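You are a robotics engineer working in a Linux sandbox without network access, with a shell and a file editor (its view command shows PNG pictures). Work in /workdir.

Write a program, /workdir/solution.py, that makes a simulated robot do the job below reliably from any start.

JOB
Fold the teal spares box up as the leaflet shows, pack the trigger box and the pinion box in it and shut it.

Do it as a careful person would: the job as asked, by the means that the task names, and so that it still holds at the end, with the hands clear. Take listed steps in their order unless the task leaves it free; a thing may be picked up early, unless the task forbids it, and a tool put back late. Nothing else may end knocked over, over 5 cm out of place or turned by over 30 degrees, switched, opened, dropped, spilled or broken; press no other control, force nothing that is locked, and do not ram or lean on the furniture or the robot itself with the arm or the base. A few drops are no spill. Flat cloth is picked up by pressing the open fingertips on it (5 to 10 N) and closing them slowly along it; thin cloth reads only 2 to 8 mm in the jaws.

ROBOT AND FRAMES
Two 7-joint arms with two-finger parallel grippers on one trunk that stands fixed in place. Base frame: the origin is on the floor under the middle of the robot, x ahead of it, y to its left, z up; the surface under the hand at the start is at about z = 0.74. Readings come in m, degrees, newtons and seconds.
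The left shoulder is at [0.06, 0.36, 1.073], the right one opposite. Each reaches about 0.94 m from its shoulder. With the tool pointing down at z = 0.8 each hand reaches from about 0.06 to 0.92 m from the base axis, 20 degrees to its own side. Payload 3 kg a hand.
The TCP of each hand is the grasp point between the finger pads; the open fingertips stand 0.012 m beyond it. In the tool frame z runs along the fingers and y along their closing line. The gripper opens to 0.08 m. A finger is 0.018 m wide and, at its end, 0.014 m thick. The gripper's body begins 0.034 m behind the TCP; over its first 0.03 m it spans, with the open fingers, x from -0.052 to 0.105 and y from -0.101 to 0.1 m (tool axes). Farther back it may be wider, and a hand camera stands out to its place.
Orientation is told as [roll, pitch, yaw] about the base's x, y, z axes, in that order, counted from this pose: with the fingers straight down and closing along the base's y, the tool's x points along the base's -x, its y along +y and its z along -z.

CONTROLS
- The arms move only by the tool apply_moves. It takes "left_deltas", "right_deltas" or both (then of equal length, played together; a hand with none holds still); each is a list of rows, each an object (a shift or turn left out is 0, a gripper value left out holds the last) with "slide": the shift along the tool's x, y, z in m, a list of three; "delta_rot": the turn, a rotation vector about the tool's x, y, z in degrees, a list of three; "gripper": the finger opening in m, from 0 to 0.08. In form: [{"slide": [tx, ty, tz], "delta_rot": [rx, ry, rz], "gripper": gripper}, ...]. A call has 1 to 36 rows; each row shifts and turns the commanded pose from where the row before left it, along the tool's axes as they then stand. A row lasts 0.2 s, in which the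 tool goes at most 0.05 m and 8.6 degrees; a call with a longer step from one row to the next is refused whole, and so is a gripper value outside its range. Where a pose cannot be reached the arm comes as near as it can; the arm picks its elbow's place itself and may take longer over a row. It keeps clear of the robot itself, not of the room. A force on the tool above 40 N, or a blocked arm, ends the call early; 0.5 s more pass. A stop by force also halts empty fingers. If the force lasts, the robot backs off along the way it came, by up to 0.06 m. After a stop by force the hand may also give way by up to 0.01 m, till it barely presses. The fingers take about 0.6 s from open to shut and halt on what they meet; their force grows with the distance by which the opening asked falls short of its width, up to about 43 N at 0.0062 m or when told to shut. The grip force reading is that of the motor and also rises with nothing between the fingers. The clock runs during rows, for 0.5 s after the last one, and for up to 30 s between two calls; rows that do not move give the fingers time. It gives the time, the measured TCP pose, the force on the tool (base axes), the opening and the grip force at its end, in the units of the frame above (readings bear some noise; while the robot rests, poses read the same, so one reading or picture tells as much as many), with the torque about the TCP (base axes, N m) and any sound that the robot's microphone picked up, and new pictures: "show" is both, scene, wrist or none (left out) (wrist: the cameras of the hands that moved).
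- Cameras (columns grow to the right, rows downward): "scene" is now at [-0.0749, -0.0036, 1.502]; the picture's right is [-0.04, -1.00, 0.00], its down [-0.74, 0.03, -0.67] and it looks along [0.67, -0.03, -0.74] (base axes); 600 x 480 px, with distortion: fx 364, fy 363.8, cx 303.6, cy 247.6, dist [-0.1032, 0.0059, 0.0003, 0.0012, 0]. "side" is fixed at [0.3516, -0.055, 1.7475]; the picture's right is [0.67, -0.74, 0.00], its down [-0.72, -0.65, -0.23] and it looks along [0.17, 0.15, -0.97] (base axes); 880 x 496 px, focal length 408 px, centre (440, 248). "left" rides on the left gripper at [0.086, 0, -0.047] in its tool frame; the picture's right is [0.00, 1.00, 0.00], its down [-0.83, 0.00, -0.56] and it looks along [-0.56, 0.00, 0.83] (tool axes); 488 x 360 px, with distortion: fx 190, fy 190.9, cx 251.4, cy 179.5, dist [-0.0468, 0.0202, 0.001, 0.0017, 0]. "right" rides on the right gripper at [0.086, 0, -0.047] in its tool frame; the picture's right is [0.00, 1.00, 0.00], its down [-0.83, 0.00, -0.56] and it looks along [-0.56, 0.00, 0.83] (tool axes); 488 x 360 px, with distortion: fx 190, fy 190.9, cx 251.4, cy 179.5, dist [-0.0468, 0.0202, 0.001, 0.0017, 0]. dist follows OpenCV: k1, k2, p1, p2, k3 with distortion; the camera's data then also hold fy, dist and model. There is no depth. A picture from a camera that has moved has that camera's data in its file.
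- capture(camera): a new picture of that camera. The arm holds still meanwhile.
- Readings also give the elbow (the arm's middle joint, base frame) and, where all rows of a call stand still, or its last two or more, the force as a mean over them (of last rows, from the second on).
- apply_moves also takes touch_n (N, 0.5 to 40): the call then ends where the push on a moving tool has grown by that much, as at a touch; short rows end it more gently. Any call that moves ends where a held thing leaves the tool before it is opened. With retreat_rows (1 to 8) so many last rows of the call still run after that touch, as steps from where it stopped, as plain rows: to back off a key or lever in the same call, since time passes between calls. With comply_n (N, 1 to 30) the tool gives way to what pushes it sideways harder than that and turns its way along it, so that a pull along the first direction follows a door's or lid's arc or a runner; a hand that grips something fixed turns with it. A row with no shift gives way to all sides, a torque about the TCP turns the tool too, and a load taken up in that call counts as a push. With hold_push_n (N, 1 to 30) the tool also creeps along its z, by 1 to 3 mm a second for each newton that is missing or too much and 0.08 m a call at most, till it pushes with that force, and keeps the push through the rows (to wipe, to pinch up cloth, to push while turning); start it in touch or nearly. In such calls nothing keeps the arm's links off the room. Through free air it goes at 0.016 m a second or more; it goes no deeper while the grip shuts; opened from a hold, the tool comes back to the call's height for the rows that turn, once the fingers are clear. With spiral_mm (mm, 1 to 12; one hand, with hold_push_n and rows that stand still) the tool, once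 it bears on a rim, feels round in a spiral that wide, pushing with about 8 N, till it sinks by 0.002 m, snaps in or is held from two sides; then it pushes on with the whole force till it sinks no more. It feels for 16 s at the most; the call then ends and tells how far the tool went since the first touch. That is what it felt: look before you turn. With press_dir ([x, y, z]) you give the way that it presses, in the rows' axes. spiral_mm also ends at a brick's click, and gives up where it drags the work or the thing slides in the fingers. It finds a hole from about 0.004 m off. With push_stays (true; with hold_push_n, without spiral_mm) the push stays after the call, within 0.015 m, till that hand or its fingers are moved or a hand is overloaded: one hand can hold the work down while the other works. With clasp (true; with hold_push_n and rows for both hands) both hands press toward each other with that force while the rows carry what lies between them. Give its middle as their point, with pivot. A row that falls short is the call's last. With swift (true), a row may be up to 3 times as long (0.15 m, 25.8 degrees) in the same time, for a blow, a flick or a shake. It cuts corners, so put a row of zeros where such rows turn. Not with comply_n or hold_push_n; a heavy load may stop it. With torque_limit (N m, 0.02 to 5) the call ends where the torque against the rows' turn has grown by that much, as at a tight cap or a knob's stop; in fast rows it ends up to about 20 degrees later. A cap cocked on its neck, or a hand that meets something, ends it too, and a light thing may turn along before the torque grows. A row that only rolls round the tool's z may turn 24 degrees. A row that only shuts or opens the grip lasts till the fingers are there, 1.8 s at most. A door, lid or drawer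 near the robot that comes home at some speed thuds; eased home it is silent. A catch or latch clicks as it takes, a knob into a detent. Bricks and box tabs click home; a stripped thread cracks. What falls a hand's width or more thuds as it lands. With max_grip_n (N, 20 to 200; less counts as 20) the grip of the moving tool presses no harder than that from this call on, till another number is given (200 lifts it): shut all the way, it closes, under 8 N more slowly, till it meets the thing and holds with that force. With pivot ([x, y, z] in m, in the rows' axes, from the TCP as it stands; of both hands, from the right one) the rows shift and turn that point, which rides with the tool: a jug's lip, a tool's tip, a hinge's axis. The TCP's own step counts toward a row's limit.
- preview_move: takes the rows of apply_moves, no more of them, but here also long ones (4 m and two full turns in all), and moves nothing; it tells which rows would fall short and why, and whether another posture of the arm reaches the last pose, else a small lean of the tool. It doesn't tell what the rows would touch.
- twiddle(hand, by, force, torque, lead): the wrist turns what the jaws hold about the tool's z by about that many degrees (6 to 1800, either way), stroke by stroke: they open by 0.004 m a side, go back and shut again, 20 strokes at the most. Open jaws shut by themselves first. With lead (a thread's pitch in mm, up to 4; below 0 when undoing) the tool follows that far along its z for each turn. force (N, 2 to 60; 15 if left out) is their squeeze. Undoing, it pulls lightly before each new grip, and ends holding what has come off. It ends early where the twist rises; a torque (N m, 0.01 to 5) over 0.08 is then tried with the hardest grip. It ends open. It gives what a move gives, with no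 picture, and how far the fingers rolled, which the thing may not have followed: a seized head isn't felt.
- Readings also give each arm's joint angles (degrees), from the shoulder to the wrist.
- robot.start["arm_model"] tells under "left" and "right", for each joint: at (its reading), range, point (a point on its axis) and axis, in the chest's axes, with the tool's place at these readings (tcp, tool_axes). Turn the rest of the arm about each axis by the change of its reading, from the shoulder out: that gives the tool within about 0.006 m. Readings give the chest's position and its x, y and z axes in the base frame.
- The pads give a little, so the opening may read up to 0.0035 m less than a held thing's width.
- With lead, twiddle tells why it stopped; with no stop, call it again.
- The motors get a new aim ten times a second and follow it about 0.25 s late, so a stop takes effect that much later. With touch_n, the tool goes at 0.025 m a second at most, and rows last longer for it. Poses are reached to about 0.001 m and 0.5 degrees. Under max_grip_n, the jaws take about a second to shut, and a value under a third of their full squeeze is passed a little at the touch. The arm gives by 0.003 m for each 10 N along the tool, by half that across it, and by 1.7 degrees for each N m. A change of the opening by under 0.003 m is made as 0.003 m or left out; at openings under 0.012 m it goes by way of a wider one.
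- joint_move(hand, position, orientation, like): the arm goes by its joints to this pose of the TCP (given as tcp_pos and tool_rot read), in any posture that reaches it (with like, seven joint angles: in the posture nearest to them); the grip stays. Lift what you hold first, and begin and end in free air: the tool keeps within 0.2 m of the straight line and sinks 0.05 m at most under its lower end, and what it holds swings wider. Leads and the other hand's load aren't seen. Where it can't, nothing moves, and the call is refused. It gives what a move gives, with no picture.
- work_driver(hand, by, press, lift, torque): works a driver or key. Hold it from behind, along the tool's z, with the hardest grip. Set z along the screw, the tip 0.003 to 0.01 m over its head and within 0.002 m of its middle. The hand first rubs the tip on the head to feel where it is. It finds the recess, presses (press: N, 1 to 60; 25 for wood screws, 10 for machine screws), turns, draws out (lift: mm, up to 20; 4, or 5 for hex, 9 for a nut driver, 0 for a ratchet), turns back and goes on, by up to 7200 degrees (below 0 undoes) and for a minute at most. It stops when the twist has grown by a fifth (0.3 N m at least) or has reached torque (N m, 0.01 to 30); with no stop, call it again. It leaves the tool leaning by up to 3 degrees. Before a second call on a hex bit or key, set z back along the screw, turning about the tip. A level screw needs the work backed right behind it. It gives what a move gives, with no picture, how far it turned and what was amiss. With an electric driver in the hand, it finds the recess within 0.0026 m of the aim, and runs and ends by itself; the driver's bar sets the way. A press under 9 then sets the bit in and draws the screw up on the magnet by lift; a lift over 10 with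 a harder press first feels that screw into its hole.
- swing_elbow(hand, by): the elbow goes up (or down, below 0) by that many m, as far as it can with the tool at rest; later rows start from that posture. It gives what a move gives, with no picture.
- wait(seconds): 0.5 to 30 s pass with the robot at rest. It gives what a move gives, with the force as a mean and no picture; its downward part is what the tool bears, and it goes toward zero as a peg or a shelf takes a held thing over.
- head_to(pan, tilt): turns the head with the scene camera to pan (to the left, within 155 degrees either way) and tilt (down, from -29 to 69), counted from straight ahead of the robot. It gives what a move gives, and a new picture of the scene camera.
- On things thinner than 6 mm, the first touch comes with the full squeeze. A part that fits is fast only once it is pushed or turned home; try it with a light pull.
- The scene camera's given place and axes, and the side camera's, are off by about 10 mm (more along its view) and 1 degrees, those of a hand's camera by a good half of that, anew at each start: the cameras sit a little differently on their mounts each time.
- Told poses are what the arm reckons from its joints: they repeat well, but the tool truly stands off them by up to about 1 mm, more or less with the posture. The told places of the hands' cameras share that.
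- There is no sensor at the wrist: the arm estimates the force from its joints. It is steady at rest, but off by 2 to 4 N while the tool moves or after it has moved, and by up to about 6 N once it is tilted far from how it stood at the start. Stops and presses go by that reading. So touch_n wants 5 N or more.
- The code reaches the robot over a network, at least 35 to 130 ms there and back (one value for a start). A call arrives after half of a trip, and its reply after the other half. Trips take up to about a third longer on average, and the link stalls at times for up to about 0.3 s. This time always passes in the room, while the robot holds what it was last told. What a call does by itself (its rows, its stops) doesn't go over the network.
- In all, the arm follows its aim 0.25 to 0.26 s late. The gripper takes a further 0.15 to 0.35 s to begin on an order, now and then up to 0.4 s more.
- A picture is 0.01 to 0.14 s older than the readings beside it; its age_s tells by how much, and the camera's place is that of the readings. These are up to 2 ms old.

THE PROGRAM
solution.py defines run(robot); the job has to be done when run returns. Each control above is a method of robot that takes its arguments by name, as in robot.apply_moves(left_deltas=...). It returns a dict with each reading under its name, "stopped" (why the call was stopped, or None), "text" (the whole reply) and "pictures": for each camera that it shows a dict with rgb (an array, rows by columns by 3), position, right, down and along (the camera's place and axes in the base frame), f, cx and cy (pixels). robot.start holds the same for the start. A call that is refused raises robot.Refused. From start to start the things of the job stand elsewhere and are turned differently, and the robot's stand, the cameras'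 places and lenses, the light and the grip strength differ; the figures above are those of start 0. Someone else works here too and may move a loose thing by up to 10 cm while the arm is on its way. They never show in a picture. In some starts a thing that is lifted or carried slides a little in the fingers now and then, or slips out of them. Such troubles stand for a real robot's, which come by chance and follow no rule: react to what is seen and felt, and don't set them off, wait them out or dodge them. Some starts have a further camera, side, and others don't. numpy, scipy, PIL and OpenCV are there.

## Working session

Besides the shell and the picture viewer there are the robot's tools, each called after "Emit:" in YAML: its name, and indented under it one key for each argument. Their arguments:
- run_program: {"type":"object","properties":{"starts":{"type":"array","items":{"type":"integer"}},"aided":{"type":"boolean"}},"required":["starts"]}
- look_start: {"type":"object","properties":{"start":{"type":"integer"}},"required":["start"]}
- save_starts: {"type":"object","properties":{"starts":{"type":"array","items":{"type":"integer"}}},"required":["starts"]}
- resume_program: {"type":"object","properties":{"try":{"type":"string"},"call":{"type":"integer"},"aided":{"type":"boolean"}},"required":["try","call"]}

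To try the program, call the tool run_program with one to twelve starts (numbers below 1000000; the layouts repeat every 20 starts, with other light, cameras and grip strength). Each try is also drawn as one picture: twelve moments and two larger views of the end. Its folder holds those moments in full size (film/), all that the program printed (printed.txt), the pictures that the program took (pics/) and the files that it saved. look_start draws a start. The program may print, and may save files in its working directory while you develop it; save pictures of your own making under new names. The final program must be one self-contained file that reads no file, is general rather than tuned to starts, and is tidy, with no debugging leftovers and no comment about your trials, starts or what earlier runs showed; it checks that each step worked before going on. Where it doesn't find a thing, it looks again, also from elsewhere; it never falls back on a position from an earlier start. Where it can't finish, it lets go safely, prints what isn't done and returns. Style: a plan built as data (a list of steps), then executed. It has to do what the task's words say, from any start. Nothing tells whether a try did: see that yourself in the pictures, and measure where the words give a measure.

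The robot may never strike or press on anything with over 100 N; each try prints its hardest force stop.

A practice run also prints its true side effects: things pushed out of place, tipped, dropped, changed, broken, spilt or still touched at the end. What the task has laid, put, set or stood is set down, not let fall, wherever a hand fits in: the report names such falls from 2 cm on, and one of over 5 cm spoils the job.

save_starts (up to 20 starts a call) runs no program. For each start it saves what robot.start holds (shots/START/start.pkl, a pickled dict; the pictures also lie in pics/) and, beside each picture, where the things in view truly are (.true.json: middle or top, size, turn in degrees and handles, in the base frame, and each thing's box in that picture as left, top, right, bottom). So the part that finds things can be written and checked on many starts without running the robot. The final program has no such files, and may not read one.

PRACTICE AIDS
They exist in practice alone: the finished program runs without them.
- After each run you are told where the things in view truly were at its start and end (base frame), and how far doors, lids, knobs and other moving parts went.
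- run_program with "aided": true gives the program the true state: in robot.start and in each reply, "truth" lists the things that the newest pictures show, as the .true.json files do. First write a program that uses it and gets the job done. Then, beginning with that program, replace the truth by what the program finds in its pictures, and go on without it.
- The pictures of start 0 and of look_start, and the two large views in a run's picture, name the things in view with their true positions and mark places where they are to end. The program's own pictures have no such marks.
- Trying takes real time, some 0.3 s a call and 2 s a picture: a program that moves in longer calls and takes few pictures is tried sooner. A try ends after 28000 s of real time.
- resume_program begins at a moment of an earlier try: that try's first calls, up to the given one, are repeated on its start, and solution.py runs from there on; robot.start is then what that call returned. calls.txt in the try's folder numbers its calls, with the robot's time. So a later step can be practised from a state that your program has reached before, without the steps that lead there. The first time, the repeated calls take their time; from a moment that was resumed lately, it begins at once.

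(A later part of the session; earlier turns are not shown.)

```bash
cd /workdir && md5sum runs/082_start*/solution.py | awk '{print $1}' | sort | uniq -c; for d in runs/082_start*; do echo "== $d"; cat $d/printed.txt | cut -c1-200; done
```

```text
     12 1a27088a1d120762179512c990baa58c
== runs/082_start31
The spares box is folded, packed and shut.
== runs/082_start32
The spares box is folded, packed and shut.
== runs/082_start35
fold the far side: stopped in row 4 (right hand): the force on the tool passed its limit at 40 N (the readings are from after the stop); the commanded pose is now the measured one
fold the far side: stopped in row 4 (right hand): the force on the tool passed its limit at 40 N (the readings are from after the stop); the commanded pose is now the measured one
fold the flap: stopped in row 8 (left hand): the force on the tool passed its limit at 40 N (the readings are from after the stop); the commanded pose is now the measured one
The spares box is folded, packed and shut.
== runs/082_start37
roll the inner wall over: stopped in row 3 (right hand): the force on the tool passed its limit at 40 N (the readings are from after the stop); the commanded pose is now the measured one
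roll the inner wall over: stopped in row 3 (right hand): the force on the tool passed its limit at 41 N (the readings are from after the stop); the commanded pose is now the measured one
The spares box is folded, packed and shut.
== runs/082_start40
pack the trigger box: the trigger box is not in the jaws
The spares box is folded, packed and shut.
== runs/082_start44
The spares box is folded, packed and shut.
== runs/082_start48
The spares box is folded, packed and shut.
== runs/082_start53
pack the trigger box: the trigger box is not in the jaws
pack the pinion box: the pinion box is not in the jaws
The spares box is folded, packed and shut.
== runs/082_start54
The spares box is folded, packed and shut.
== runs/082_start56
The spares box is folded, packed and shut.
== runs/082_start58
The spares box is folded, packed and shut.
== runs/082_start59
The spares box is folded, packed and shut.
```

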